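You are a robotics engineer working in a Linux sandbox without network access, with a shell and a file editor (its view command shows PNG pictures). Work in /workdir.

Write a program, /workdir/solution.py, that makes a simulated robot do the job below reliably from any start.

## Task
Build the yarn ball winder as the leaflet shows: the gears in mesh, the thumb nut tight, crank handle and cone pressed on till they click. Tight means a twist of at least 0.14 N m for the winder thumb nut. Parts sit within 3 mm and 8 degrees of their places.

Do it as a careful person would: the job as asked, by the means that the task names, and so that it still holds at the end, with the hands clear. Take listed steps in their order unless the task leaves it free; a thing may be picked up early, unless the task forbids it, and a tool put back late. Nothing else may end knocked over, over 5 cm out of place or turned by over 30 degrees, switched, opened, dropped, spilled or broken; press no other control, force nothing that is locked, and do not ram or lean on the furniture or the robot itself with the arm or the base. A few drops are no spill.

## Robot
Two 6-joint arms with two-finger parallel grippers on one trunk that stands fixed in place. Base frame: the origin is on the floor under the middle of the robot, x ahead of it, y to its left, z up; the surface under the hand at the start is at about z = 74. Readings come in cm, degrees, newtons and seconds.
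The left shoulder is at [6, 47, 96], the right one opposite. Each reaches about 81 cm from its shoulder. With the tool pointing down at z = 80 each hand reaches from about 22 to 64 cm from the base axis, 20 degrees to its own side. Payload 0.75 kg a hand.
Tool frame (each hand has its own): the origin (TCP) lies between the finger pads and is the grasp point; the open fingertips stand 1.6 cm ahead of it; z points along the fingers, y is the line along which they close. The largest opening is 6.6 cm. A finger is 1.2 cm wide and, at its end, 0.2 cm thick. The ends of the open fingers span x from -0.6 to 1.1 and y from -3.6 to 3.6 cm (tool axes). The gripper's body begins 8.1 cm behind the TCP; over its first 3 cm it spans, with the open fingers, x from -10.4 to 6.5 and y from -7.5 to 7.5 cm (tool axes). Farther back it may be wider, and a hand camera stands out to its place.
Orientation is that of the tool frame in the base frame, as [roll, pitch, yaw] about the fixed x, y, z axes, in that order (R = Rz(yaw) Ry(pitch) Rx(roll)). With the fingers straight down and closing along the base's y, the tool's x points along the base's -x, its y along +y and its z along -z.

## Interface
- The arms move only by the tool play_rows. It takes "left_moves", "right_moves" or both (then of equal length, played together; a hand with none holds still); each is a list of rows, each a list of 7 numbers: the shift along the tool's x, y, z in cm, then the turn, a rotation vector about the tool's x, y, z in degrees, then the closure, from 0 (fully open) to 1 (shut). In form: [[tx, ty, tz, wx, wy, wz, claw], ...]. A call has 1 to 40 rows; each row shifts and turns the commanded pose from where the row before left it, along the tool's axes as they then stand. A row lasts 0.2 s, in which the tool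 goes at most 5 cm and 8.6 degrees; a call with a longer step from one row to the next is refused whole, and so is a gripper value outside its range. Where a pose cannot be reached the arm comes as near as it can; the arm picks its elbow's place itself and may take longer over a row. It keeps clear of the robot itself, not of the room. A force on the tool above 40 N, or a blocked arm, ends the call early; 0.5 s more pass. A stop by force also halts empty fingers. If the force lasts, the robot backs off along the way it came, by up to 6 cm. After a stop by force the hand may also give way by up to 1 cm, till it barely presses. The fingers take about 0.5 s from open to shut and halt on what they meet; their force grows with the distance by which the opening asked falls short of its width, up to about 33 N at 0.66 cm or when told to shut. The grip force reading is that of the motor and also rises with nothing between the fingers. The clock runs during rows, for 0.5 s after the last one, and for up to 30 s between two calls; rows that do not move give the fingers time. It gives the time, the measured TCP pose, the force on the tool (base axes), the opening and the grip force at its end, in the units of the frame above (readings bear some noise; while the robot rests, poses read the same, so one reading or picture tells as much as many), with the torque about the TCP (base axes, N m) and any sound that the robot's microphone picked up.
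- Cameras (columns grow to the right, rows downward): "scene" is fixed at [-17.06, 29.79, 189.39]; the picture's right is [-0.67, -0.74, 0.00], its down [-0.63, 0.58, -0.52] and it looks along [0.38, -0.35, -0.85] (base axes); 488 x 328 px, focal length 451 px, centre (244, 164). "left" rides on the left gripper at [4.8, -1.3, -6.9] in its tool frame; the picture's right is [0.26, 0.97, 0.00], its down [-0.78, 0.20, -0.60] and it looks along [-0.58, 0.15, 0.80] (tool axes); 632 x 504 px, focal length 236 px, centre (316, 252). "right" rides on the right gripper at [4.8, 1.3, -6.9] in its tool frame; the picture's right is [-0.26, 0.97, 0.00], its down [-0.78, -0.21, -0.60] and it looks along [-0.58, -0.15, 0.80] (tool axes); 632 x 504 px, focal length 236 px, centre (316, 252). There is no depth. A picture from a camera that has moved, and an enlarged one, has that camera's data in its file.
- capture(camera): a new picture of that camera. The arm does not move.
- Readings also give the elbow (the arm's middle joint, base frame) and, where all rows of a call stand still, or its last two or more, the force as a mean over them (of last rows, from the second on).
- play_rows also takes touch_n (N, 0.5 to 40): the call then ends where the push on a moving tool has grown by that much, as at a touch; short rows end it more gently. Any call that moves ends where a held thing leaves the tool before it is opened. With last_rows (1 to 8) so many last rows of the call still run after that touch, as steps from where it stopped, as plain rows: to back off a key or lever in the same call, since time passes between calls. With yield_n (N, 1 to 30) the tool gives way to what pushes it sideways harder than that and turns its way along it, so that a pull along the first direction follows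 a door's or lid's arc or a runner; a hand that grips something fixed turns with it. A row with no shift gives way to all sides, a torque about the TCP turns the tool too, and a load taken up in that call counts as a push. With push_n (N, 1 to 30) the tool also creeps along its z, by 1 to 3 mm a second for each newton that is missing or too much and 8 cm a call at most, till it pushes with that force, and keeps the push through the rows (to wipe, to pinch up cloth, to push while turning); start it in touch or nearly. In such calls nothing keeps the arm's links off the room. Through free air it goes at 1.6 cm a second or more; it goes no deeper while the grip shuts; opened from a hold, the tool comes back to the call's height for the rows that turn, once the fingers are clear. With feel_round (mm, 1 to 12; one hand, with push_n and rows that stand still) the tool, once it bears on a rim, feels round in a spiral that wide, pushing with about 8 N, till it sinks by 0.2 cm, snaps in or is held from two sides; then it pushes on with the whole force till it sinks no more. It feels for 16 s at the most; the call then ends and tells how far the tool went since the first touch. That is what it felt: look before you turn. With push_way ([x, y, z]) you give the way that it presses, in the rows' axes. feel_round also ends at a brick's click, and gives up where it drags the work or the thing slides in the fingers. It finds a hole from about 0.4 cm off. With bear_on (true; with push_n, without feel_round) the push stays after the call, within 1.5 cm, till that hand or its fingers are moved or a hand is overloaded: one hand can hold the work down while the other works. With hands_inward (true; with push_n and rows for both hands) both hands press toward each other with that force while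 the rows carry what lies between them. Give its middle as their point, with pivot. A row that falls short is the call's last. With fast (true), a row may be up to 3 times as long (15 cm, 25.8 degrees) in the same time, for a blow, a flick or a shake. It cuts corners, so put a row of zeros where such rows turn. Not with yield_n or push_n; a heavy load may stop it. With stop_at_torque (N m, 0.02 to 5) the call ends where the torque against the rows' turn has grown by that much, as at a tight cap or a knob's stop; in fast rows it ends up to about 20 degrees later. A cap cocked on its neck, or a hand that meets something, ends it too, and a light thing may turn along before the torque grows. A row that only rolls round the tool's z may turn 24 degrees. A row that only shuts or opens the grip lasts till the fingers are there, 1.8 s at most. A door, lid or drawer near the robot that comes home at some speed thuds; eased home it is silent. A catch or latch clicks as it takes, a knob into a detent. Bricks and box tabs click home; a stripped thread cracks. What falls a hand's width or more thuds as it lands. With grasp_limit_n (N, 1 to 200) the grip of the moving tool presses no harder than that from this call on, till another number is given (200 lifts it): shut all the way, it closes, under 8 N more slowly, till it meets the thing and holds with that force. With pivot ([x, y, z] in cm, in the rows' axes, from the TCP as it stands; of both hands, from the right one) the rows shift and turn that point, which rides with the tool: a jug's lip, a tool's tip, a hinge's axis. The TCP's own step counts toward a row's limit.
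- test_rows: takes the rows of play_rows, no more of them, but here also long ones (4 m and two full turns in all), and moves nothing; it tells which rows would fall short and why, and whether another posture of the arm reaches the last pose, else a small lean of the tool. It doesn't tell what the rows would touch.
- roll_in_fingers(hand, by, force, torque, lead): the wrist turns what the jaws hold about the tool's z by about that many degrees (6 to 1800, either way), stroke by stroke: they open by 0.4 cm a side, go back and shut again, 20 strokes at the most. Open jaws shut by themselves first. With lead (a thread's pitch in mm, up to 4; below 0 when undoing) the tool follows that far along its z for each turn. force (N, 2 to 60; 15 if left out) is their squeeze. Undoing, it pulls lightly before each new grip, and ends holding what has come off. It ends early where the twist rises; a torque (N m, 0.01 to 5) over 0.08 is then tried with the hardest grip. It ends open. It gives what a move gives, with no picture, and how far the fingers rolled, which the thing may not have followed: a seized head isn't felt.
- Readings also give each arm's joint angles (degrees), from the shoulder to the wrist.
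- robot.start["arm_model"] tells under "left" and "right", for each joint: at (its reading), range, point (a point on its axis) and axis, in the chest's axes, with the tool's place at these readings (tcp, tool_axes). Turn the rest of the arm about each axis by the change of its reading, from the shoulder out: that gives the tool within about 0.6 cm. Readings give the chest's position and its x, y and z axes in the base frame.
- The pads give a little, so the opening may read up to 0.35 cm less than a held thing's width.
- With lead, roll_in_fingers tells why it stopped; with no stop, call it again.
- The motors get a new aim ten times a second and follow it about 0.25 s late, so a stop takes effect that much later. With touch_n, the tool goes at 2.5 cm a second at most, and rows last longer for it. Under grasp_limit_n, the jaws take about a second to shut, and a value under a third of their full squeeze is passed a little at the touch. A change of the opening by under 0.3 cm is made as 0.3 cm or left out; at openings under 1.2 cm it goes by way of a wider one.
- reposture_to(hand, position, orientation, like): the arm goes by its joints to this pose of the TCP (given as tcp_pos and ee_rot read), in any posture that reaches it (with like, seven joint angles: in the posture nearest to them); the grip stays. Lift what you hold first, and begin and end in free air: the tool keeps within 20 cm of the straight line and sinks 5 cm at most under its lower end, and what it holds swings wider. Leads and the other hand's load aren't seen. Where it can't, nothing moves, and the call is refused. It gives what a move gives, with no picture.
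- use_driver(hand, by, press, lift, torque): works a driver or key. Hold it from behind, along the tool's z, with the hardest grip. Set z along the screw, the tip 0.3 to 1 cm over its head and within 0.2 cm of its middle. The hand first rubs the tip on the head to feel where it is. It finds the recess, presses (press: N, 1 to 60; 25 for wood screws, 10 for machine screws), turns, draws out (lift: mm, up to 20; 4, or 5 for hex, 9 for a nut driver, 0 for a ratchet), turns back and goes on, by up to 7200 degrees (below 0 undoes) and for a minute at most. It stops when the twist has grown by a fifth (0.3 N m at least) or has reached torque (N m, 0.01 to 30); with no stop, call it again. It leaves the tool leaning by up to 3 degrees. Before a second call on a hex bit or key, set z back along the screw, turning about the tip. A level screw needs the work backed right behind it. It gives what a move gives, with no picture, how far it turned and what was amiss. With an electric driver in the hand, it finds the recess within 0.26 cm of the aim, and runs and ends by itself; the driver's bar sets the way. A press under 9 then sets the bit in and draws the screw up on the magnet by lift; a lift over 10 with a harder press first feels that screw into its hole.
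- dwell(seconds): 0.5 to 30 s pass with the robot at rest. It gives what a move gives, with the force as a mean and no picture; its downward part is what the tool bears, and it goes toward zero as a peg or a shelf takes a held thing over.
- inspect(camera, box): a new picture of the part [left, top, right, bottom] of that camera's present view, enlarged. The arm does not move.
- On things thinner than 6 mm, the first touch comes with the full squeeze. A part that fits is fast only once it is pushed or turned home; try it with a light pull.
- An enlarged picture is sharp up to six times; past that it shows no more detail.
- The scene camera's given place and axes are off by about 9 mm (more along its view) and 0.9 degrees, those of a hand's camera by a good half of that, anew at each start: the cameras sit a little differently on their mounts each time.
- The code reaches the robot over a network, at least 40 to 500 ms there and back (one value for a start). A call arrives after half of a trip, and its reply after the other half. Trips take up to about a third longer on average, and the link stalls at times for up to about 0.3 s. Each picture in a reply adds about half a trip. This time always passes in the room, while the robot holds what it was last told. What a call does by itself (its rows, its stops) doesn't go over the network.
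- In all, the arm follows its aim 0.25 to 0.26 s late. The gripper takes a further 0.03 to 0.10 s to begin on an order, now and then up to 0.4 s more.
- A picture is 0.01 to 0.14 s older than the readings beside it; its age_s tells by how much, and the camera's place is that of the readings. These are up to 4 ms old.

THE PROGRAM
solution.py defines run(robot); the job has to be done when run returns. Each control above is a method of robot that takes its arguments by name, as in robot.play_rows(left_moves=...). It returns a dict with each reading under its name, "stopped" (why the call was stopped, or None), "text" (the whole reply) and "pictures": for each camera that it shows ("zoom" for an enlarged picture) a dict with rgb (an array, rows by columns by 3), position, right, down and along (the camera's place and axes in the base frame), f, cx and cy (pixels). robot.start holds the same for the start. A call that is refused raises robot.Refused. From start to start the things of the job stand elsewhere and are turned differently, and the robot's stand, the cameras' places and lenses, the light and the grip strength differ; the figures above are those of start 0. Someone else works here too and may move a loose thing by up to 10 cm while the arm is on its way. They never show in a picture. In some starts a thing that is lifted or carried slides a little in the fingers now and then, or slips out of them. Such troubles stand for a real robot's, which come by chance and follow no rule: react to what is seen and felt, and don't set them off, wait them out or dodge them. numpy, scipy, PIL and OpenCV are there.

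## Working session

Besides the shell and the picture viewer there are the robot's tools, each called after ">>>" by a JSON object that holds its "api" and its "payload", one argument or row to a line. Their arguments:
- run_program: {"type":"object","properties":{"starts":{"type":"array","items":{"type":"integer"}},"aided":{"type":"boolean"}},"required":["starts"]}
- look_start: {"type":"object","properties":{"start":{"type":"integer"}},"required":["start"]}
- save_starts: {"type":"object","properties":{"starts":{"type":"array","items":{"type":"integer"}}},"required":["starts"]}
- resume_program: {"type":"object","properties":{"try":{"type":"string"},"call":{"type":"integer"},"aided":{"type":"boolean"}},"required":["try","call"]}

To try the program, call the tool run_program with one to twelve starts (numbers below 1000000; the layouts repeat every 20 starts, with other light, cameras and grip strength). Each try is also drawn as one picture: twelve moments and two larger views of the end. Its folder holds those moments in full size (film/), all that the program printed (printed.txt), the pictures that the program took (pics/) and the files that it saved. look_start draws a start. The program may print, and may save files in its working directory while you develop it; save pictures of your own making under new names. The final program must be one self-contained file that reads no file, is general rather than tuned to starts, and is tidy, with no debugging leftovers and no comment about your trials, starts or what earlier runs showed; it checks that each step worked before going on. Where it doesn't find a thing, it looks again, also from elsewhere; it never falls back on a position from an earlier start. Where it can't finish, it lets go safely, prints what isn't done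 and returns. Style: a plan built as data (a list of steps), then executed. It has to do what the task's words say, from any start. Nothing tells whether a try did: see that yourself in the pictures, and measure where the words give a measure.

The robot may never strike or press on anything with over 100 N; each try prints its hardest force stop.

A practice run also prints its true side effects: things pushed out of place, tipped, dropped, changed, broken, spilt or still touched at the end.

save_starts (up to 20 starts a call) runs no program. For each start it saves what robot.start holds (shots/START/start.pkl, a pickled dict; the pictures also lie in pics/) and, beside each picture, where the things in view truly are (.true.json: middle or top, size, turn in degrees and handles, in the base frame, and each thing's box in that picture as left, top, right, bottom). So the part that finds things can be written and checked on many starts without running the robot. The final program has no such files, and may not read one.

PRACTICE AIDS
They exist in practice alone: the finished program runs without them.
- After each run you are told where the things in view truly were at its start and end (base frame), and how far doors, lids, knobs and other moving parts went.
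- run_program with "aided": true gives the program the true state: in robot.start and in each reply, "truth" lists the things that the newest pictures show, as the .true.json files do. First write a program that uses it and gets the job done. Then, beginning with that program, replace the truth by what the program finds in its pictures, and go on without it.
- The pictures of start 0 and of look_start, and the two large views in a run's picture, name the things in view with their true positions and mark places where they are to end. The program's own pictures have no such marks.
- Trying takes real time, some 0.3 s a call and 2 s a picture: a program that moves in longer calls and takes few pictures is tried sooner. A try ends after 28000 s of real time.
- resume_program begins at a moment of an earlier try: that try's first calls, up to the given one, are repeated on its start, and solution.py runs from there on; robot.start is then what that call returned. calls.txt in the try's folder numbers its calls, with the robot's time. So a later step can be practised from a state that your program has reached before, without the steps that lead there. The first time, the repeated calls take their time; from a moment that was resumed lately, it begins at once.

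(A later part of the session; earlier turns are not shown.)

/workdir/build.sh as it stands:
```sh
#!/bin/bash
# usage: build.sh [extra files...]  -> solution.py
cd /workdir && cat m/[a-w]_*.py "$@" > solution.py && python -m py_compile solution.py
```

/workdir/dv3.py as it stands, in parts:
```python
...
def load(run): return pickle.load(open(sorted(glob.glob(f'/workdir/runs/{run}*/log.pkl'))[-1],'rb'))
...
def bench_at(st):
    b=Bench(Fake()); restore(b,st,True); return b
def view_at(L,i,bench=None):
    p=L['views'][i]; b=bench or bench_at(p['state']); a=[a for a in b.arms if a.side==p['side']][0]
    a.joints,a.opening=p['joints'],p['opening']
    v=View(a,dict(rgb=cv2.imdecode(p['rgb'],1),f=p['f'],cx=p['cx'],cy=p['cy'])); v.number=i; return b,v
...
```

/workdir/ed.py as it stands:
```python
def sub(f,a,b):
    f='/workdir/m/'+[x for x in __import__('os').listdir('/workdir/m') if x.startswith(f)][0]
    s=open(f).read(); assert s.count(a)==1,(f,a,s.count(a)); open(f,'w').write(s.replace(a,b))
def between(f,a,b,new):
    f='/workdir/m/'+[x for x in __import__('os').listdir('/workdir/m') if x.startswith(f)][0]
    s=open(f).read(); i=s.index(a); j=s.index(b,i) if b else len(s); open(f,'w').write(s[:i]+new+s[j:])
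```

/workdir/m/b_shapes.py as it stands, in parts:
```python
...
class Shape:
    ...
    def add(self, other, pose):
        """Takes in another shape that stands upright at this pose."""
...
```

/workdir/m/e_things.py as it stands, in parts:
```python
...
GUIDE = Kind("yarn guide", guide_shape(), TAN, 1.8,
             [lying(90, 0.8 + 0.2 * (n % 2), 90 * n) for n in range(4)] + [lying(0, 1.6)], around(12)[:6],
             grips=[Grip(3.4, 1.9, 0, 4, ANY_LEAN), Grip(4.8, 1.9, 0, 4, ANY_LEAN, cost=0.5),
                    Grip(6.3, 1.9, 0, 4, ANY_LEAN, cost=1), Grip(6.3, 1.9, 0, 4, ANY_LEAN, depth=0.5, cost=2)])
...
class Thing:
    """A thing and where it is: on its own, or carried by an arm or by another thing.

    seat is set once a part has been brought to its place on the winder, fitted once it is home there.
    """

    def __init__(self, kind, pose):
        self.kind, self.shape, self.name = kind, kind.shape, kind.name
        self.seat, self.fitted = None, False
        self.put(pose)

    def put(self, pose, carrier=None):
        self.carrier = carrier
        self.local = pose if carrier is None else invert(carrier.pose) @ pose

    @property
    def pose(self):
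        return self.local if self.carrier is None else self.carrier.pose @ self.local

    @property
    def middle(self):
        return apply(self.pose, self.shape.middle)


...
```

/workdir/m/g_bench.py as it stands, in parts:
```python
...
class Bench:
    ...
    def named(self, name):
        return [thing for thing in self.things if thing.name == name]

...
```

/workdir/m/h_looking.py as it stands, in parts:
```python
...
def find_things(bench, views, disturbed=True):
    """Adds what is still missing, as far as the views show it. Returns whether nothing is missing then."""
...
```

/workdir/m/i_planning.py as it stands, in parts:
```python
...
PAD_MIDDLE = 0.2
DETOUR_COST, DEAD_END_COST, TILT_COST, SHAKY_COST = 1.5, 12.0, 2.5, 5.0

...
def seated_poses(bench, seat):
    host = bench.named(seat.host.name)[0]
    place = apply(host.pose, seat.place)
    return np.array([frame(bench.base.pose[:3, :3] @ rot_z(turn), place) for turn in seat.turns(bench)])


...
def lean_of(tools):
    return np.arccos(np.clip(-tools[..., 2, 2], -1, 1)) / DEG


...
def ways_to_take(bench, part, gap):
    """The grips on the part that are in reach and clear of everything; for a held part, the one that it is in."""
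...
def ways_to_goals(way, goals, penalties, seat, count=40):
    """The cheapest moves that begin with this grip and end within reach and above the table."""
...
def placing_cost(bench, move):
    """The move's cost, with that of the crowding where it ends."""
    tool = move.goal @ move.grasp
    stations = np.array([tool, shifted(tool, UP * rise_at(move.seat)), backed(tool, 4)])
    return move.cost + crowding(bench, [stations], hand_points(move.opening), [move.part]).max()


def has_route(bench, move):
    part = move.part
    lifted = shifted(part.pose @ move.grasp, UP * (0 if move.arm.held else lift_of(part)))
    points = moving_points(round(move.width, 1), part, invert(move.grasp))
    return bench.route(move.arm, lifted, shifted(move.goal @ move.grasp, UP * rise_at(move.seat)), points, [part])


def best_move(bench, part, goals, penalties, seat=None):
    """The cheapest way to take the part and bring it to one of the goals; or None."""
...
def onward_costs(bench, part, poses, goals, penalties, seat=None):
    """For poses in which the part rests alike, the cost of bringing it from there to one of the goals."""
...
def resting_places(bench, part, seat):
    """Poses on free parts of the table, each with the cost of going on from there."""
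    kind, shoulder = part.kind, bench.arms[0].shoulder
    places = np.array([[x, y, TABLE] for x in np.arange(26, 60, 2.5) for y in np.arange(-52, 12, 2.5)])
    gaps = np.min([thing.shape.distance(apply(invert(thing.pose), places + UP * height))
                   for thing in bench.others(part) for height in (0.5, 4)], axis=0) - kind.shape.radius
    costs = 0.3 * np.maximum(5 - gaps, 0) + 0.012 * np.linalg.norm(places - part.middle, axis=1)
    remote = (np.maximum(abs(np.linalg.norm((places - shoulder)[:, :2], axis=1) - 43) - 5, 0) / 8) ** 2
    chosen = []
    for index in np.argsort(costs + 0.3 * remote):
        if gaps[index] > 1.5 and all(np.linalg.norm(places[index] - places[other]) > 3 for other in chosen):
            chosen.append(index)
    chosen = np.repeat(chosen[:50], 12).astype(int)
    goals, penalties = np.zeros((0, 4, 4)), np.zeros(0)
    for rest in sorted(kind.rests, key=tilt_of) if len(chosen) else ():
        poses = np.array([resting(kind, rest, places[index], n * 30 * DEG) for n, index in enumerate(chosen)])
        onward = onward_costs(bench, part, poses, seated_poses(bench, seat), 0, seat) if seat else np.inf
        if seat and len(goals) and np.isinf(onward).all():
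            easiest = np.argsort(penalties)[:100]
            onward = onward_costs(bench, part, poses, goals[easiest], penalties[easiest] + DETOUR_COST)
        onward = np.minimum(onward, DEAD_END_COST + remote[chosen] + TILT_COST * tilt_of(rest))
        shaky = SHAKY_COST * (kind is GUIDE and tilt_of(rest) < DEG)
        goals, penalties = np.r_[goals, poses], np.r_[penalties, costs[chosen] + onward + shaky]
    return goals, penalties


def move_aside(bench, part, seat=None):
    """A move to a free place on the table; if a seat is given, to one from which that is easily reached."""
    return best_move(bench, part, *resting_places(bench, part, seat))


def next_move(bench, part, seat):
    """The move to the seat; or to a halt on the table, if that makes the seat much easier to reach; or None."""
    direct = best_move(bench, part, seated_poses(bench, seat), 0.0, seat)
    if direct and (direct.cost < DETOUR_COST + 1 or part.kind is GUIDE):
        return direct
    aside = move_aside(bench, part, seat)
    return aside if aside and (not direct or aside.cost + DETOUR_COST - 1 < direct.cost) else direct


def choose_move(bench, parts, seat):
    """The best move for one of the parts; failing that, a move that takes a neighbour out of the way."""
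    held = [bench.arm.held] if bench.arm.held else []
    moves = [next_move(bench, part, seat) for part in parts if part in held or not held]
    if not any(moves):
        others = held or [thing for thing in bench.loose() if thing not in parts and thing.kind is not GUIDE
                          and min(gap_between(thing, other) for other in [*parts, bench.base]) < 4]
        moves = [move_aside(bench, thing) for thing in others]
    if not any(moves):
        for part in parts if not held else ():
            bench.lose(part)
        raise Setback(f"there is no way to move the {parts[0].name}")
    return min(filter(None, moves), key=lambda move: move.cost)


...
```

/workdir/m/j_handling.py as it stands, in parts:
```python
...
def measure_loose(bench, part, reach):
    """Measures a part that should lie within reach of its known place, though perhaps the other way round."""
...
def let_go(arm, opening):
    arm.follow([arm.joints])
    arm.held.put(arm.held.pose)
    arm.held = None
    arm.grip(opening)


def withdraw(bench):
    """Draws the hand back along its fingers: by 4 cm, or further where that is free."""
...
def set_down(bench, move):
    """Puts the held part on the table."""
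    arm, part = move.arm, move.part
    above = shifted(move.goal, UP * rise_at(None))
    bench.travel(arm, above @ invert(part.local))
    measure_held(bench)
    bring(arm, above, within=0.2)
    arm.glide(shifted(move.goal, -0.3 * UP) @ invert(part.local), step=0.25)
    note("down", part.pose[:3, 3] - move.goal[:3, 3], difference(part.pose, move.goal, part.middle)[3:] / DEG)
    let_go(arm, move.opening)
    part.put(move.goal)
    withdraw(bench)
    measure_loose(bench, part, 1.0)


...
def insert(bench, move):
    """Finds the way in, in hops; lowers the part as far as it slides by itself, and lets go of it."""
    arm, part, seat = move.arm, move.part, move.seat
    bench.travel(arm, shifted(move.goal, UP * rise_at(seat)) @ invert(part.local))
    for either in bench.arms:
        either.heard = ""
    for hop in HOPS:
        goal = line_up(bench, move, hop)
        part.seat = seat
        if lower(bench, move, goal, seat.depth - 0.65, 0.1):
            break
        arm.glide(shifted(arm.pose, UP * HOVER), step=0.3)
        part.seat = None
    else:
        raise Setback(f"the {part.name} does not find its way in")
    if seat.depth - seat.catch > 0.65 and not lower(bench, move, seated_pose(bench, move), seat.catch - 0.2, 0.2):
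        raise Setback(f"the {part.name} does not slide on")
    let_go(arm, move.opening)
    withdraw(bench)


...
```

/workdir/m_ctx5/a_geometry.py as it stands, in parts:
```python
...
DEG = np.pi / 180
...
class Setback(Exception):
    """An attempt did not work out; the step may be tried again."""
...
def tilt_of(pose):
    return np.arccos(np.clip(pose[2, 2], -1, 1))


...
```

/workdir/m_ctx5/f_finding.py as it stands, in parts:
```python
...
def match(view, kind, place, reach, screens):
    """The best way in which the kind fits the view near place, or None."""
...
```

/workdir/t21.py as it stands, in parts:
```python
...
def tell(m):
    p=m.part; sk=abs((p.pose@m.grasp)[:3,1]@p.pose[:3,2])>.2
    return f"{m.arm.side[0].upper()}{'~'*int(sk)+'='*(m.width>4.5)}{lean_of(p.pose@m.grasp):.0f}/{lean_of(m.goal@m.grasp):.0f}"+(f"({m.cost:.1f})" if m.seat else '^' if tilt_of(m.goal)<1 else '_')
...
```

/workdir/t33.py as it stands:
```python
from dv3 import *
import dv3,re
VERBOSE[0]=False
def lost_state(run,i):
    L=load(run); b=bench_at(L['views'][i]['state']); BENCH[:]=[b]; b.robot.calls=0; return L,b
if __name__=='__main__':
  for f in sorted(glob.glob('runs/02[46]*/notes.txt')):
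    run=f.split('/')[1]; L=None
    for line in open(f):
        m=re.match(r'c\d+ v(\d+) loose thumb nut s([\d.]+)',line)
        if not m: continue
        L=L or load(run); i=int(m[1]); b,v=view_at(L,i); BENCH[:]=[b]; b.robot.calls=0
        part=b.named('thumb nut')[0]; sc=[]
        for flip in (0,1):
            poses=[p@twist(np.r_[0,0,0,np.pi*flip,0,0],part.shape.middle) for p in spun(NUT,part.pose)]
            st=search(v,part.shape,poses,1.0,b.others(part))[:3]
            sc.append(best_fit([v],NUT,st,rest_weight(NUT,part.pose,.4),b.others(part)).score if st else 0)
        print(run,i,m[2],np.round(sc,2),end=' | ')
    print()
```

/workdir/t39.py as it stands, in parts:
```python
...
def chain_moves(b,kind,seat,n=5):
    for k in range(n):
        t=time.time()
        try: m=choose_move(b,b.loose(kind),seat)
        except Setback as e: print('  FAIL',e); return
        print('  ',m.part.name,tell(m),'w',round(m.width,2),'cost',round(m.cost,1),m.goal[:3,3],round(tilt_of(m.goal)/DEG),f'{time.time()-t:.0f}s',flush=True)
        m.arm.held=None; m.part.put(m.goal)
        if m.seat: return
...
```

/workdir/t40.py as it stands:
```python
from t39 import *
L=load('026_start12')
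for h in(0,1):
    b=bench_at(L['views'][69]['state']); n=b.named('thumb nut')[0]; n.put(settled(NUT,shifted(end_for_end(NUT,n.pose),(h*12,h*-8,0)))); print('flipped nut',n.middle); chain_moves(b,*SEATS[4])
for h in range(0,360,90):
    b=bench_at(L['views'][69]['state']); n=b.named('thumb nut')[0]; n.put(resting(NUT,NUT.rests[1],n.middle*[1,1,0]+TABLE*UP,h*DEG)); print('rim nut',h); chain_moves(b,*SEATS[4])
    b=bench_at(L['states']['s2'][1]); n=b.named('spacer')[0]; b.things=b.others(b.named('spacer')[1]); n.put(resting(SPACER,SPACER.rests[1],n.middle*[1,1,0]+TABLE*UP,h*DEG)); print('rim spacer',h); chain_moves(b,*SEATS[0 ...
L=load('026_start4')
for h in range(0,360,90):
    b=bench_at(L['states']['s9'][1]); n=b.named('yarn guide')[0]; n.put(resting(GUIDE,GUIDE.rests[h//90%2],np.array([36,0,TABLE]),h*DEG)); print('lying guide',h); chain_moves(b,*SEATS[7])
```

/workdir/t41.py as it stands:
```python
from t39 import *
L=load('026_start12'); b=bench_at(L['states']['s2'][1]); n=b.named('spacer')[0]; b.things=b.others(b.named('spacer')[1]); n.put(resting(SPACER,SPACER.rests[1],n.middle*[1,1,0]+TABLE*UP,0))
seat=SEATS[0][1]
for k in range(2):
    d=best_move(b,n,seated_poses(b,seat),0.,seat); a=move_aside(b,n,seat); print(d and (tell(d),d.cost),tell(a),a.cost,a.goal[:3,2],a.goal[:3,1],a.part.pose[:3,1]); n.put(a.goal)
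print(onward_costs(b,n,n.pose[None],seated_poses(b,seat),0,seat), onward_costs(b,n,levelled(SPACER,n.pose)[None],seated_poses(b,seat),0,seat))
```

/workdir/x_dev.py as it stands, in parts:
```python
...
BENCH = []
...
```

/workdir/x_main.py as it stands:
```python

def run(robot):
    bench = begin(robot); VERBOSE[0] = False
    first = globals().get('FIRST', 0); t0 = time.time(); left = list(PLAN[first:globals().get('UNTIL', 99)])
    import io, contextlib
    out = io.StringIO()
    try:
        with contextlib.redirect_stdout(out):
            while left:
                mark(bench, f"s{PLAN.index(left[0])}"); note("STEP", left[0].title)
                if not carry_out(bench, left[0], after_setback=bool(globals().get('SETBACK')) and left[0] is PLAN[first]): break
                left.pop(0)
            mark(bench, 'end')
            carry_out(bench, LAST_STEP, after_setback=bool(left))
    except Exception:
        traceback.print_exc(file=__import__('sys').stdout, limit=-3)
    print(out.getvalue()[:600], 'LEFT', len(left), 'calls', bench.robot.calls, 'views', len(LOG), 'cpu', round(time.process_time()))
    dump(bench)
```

```bash
cd /workdir && cat >> t41.py <<'EOF'
ms=[m for w in ways_to_take(b,n,1.3) for m in ways_to_goals(w,seated_poses(b,seat),0.,seat)]
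ms.sort(key=lambda m:m.cost); seen=set()
for m in ms:
    if tell(m)[:6] in seen: continue
    seen.add(tell(m)[:6]); print(tell(m),round(placing_cost(b,m),1),bool(has_route(b,m)),np.round(m.grasp[:3,0],2))
    if len(seen)>5: break
for w in ways_to_take(b,n,1.3):
    if 30<lean_of(n.pose@w.grasp)<60: print(w.arm.side,round(lean_of(n.pose@w.grasp)),round(lean_of(w.grasp)),np.round(w.grasp[2,0],2),round(w.cost,1),end=' | ')
EOF
python t41.py | cut -c1-1500; cat t21.out
```

```text
('R24/66(9.7)', np.float64(9.694455843146779)) R0/0_ 4.076905525949104 [-0.87  0.5   0.  ] [-0.5  -0.87  0.  ] [0. 1. 0.]
('R44/46(8.2)', np.float64(8.209550803606984)) R0/0_ 3.9696183888434304 [-0.87  0.5   0.  ] [-0.5  -0.87  0.  ] [-0.5  -0.87  0.  ]
[3.8] [3.8]
R44/46(4.4) 8.2 True [ 0.69 -0.    0.72]
R38/52(5.2) 15.3 True [ 0.62 -0.    0.79]
R24/66(9.4) 9.7 True [-0.41  0.   -0.91]
R32/58(15.4) 15.7 True [-0.53  0.   -0.85]
right 32 58 -0.85 9.3 | right 32 122 -0.85 0.5 | right 40 130 -0.77 0.7 | right 32 58 0.85 0.4 | right 38 52 0.79 0.6 | right 44 46 0.72 0.7 | 
0 [crank L41/46^] spa:R8/8(0.8) spa:R16/16(1.8) lar:R0/0(0.3) sma:R16/16(1.3) thu:R0/0(0.3) cra:R0/0(0.2) con:R50/52^R0/0(0.1) yar:L16/16(0.8) 53s
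```

```bash
cd /workdir && pkill -f t21.py; python - <<'EOF'
from ed import *
sub('i_','''        if seat and len(goals) and np.isinf(onward).all():
            easiest = np.argsort(penalties)[:100]
            onward = onward_costs(bench, part, poses, goals[easiest], penalties[easiest] + DETOUR_COST)
''','''        if seat and len(goals) and onward.min() > penalties.min() + DETOUR_COST + 1:
            easiest = np.argsort(penalties)[:100]
            onward = np.minimum(onward, onward_costs(bench, part, poses, goals[easiest], penalties[easiest] + DETOUR_COST))
''')
between('i_','def next_move','def choose_move','''def next_move(bench, part, seat):
    """The move to the seat; or to a halt on the table, if that makes the seat much easier to reach; or None."""
    direct = best_move(bench, part, seated_poses(bench, seat), MISS_COST * part.misses, seat)
    reluctance = 0.5 + DETOUR_COST * max(part.halts - 1, 0) + 14 * (part.kind is GUIDE and tilt_of(part.pose) < 45 * DEG)
    if direct and direct.cost < reluctance + 2:
        return direct
    aside = move_aside(bench, part, seat)
    return aside if aside and (not direct or aside.cost + reluctance < direct.cost) else direct


''')
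sub('i_','DETOUR_COST, DEAD_END_COST, TILT_COST, SHAKY_COST = 1.5, 12.0, 2.5, 5.0','DETOUR_COST, DEAD_END_COST, TILT_COST, SHAKY_COST, MISS_COST = 1.5, 12.0, 2.5, 5.0, 12.0')
sub('e_','''    seat is set once a part has been brought to its place on the winder, fitted once it is home there.
''','''    seat is set once a part has been brought to its place on the winder, fitted once it is home there.
    halts counts how often it has been set down, misses how often it has failed to go in since then.
''')
sub('e_','''        self.seat, self.fitted = None, False
''','''        self.seat, self.fitted, self.halts, self.misses = None, False, 0, 0
''')
sub('j_','''    part.put(move.goal)
    withdraw(bench)''','''    part.put(move.goal)
    part.halts, part.misses = part.halts + 1, 0
    withdraw(bench)''')
sub('j_','''    for either in bench.arms:
        either.heard = ""
''','''    part.misses += 1
    for either in bench.arms:
        either.heard = ""
''')
sub('j_','''        raise Setback(f"the {part.name} does not slide on")
    let_go(arm, move.opening)
''','''        raise Setback(f"the {part.name} does not slide on")
    part.misses = 0
    let_go(arm, move.opening)
''')
EOF
sed -i 's/m.arm.held=None; m.part.put(m.goal)/m.arm.held=None; m.part.put(m.goal); m.part.halts+=1/' t39.py
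(python t21.py "range(20)" > t21.out 2>&1 &) ; timeout 560 python t40.py | grep -A4 "spacer [0-9]\|guide [0-9]\|flipped" | grep -v "^--" | cut -c1-90
```

```text
flipped nut [ 39.23 -33.33  74.69]
   thumb nut R32/58_ w 2.8 cost 7.0 [ 33.2  -26.47  75.42] 90 6s
   thumb nut R38/52^ w 2.8 cost 1.9 [ 36.  -24.5  74. ] 0 2s
   thumb nut R0/0(0.1) w 2.8 cost 0.1 [ 48.45 -29.44  79.86] 0 1s
flipped nut [ 51.23 -41.33  74.69]
   thumb nut R32/58_ w 2.8 cost 19.5 [ 53.2  -51.47  75.42] 90 6s
   thumb nut R0/0_ w 2.8 cost 3.6 [ 54.03 -47.3   75.42] 90 2s
   thumb nut R50/40^ w 2.8 cost 1.8 [ 48.5 -52.   74. ] 0 2s
   thumb nut R0/0(0.1) w 2.8 cost 0.1 [ 48.45 -29.44  79.86] 0 1s
rim spacer 0
   spacer R0/0_ w 2.2 cost 3.6 [ 36.25 -22.43  75.1 ] 90 3s
   spacer R44/46^ w 2.2 cost 1.8 [ 36. -22.  74.] 0 3s
   spacer R0/0(0.6) w 2.2 cost 0.6 [ 48.55 -20.16  76.01] 0 3s
rim nut 90
rim spacer 90
   spacer R38/52^ w 2.2 cost 2.0 [ 36. -17.  74.] 0 3s
   spacer R0/0(0.6) w 2.2 cost 0.6 [ 48.55 -20.16  76.01] 0 3s
rim nut 180
   thumb nut R8/8_ w 2.8 cost 3.6 [ 36.3  -25.03  75.42] 90 2s
rim spacer 180
   spacer R0/0_ w 2.2 cost 3.5 [ 36.25 -22.43  75.1 ] 90 3s
   spacer R44/46^ w 2.2 cost 1.8 [ 36. -22.  74.] 0 3s
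   spacer R0/0(0.6) w 2.2 cost 0.6 [ 48.55 -20.16  76.01] 0 2s
rim nut 270
rim spacer 270
   spacer R50/40^ w 2.2 cost 2.0 [ 31. -22.  74.] 0 3s
   spacer R0/0(0.6) w 2.2 cost 0.6 [ 48.55 -20.16  76.01] 0 2s
lying guide 0
   yarn guide R0/0_ w 1.9 cost 10.5 [ 31.   -11.15  74.8 ] 90 17s
   yarn guide L24/66(10.1) w 1.9 cost 10.1 [48.55 -6.8  75.96] 0 18s
lying guide 90
   yarn guide R8/8_ w 1.9 cost 4.9 [28.93 -3.41 75.  ] 90 18s
   yarn guide R44/46(4.4) w 1.9 cost 4.4 [48.55 -6.8  75.96] 0 18s
lying guide 180
   yarn guide L24/66(9.9) w 1.9 cost 9.9 [48.55 -6.8  75.96] 0 18s
lying guide 270
   yarn guide R44/46(4.5) w 1.9 cost 4.5 [48.55 -6.8  75.96] 0 18s
```

```bash
cd /workdir && cat > t42.py <<'EOF'
from t33 import *
for run in ('026_start3','026_start9'):
    L=load(run); b=bench_at(L['states']['s1'][1]); BENCH[:]=[b]; b.robot.calls=0
    old=b.things[3:]; b.things=b.things[:3]; print([t.name for t in b.things])
    views=[view_at(L,i,b)[1] for i in range(0,24) if i not in(1,3,5,9,11,13)]
    t=time.time(); NOTES.clear(); print(find_things(b,views,False),round(time.time()-t)); print('\n'.join(n[12:90] for n in NOTES))
L=load('026_start3')
for line in open('runs/026_start3/notes.txt'):
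    m=re.match(r'c\d+ v(\d+) loose (.*?) s([\d.]+)',line)
    if m:
        b,v=view_at(L,int(m[1])); BENCH[:]=[b]; b.robot.calls=0; dv3.look=lambda arm,pts: v
        part=min([t for t in b.named(m[2]) if not t.fitted],key=lambda t:np.linalg.norm(t.middle-v.eye)); NOTES.clear(); measure_loose(b,part,1.)
        print(m[2][:5],m[3],NOTES[0].split(' s0')[1][:3],end=' | ')
EOF
python t42.py; cat t21.out; ./build.sh x_dev.py x_main.py
```

```text
["robot's deck", 'base', 'leaflet']
True 47
 large gear 0.84 [ 46.24 -39.25  75.7 ] 0.00
 holder 0.79 [42.3   9.97 75.6 ] 0.00
 yarn guide 0.69 [42.22 12.97 79.75] 0.00
 small gear 0.85 [ 58.27 -10.06  76.  ] 0.00
 cone 0.97 [ 35.13 -12.98  76.49] 102.00
 spacer 0.95 [ 59.23 -18.39  74.5 ] 0.00
 spacer 0.91 [ 59.42 -27.86  74.5 ] 0.00
 thumb nut 0.79 [ 29.2  -33.44  74.61] 0.00
 crank handle 0.89 [53.77  1.29 74.91] 87.30
["robot's deck", 'base', 'leaflet']
True 48
 large gear 0.85 [ 56.49 -32.39  75.7 ] 0.00
 holder 0.79 [59.25  3.57 75.6 ] 0.00
 yarn guide 0.72 [58.16  6.36 79.75] 0.00
 small gear 0.94 [32.35  0.24 76.  ] 0.00
 cone 0.76 [ 37.38 -41.45  76.49] 102.00
 spacer 0.92 [62.01 15.88 74.5 ] 0.00
 spacer 0.82 [42.05 -4.8  74.5 ] 0.00
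 thumb nut 0.94 [ 57.68 -19.69  74.61] 0.00
 crank handle 0.81 [42.85 -3.19 75.51] 110.92
space 0.73 .73 | space 0.72 .72 | space 0.72 .71 | space 0.73 .73 | large 0.87 .87 | large 0.83 .83 | small 0.66 .65 | small 0.63 .63 | thumb 0.56 .56 | thumb 0.65 .65 | crank 0.71 .71 | crank 0.68 .68 | crank 0.54 .55 | crank 0.52 .54 | crank 0.60 .59 | crank 0.62 .61 | crank 0.56 .56 | crank 0.70 .70 | crank 0.41 .42 | crank 0.47 .47 | 0 [crank L41/46^] spa:R8/8(0.8) spa:R16/16(1.8) lar:R0/0(0.3) sma:R16/16(1.3) thu:R0/0(0.3) cra:R0/0(0.2) con:R50/52^R0/0(0.1) yar:L16/16(0.8) 68s
1 spa:L8/8^R8/8(0.8) spa:R24/24(2.2) lar:R0/0(0.4) sma:R40/40^R8/8(0.6) thu:L8/8^R0/0(0.2) cra:L35/52^R0/0(0.2) con:R22/12_R50/52^R8/8(0.3) yar:L24/24(2.2) 56s
2 spa:R0/0(0.5) spa:R8/8(0.9) lar:R0/0(0.4) sma:R24/24(2.1) thu:R0/0(0.3) cra:R47/40^R0/0(0.2) con:R51/52^R0/0(0.1) yar:L15/16(1.1) 49s
3 spa:R8/8(0.9) spa:R8/8(1.2) lar:R0/0(0.4) sma:R16/16(1.6) thu:R0/0(0.4) cra:L35/35_R47/40^R0/0(0.2) con:R4/4_R51/52^R0/0(0.3) yar:L24/24(2.1) 46s
4 [coneR36/66^] spa:R0/0(0.7) spa:R40/40^R0/0(0.6) lar:R0/0(0.3) sma:R0/0(0.5) thu:R24/24^R0/0(0.1) cra:R35/52^R0/0(0.2) con:R8/8(0.3) yar:L46/46(5.6) 64sTraceback (most recent call last):
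  File "/workdir/t42.py", line 12, in <module>
    part=min([t for t in b.named(m[2]) if not t.fitted],key=lambda t:np.linalg.norm(t.middle-v.eye)); NOTES.clear(); measure_loose(b,part,1.)
                                                                                                                     ~~~~~~~~~~~~~^^^^^^^^^^^
  File "<string>", line 1694, in measure_loose
dv3.Setback: the cone is not where it was
```

```bash
cd /workdir && grep "loose cone\|SETBACK" runs/026_start3/notes.txt | cut -c1-140
```

```text
c345 v131 SETBACK the crank handle does not slide on
c395 v153 SETBACK the crank handle has not clicked
c405 v159 SETBACK the crank handle is not on the winder
c498 v189 loose cone s0.71 n145 d[-1.01 -1.74  0.22] [0.2 0.3 8.8]
c498 v189 SETBACK the cone lies otherwise than it did
c504 v190 loose cone s0.71 n145 d[ 0.01 -0.02 -0.01] [-0.  -0.1  0.1]
c506 v191 loose cone s0.73 n134 d[-0.09  0.06  0.06] [ 0.   0.1 -0. ]
c518 v194 loose cone s0.72 n145 d[0.36 0.24 0.19] [ 0.2  0.3 -1.3]
c523 v195 loose cone s0.78 n135 d[0.1  0.03 0.04] [-0.2 -0.3 -0. ]
c525 v196 loose cone s0.74 n124 d[ 0.02 -0.02  0.01] [-0.  -0.1  0.1]
c538 v199 loose cone s0.77 n131 d[-0.07  0.03  0.2 ] [-0.1 -0.3 -0. ]
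c542 v200 loose cone s0.74 n136 d[ 0.01  0.02 -0.11] [ 0.  -0.   0.1]
c544 v201 loose cone s0.73 n135 d[ 0.02 -0.01  0.01] [-0.  -0.1  0. ]
```

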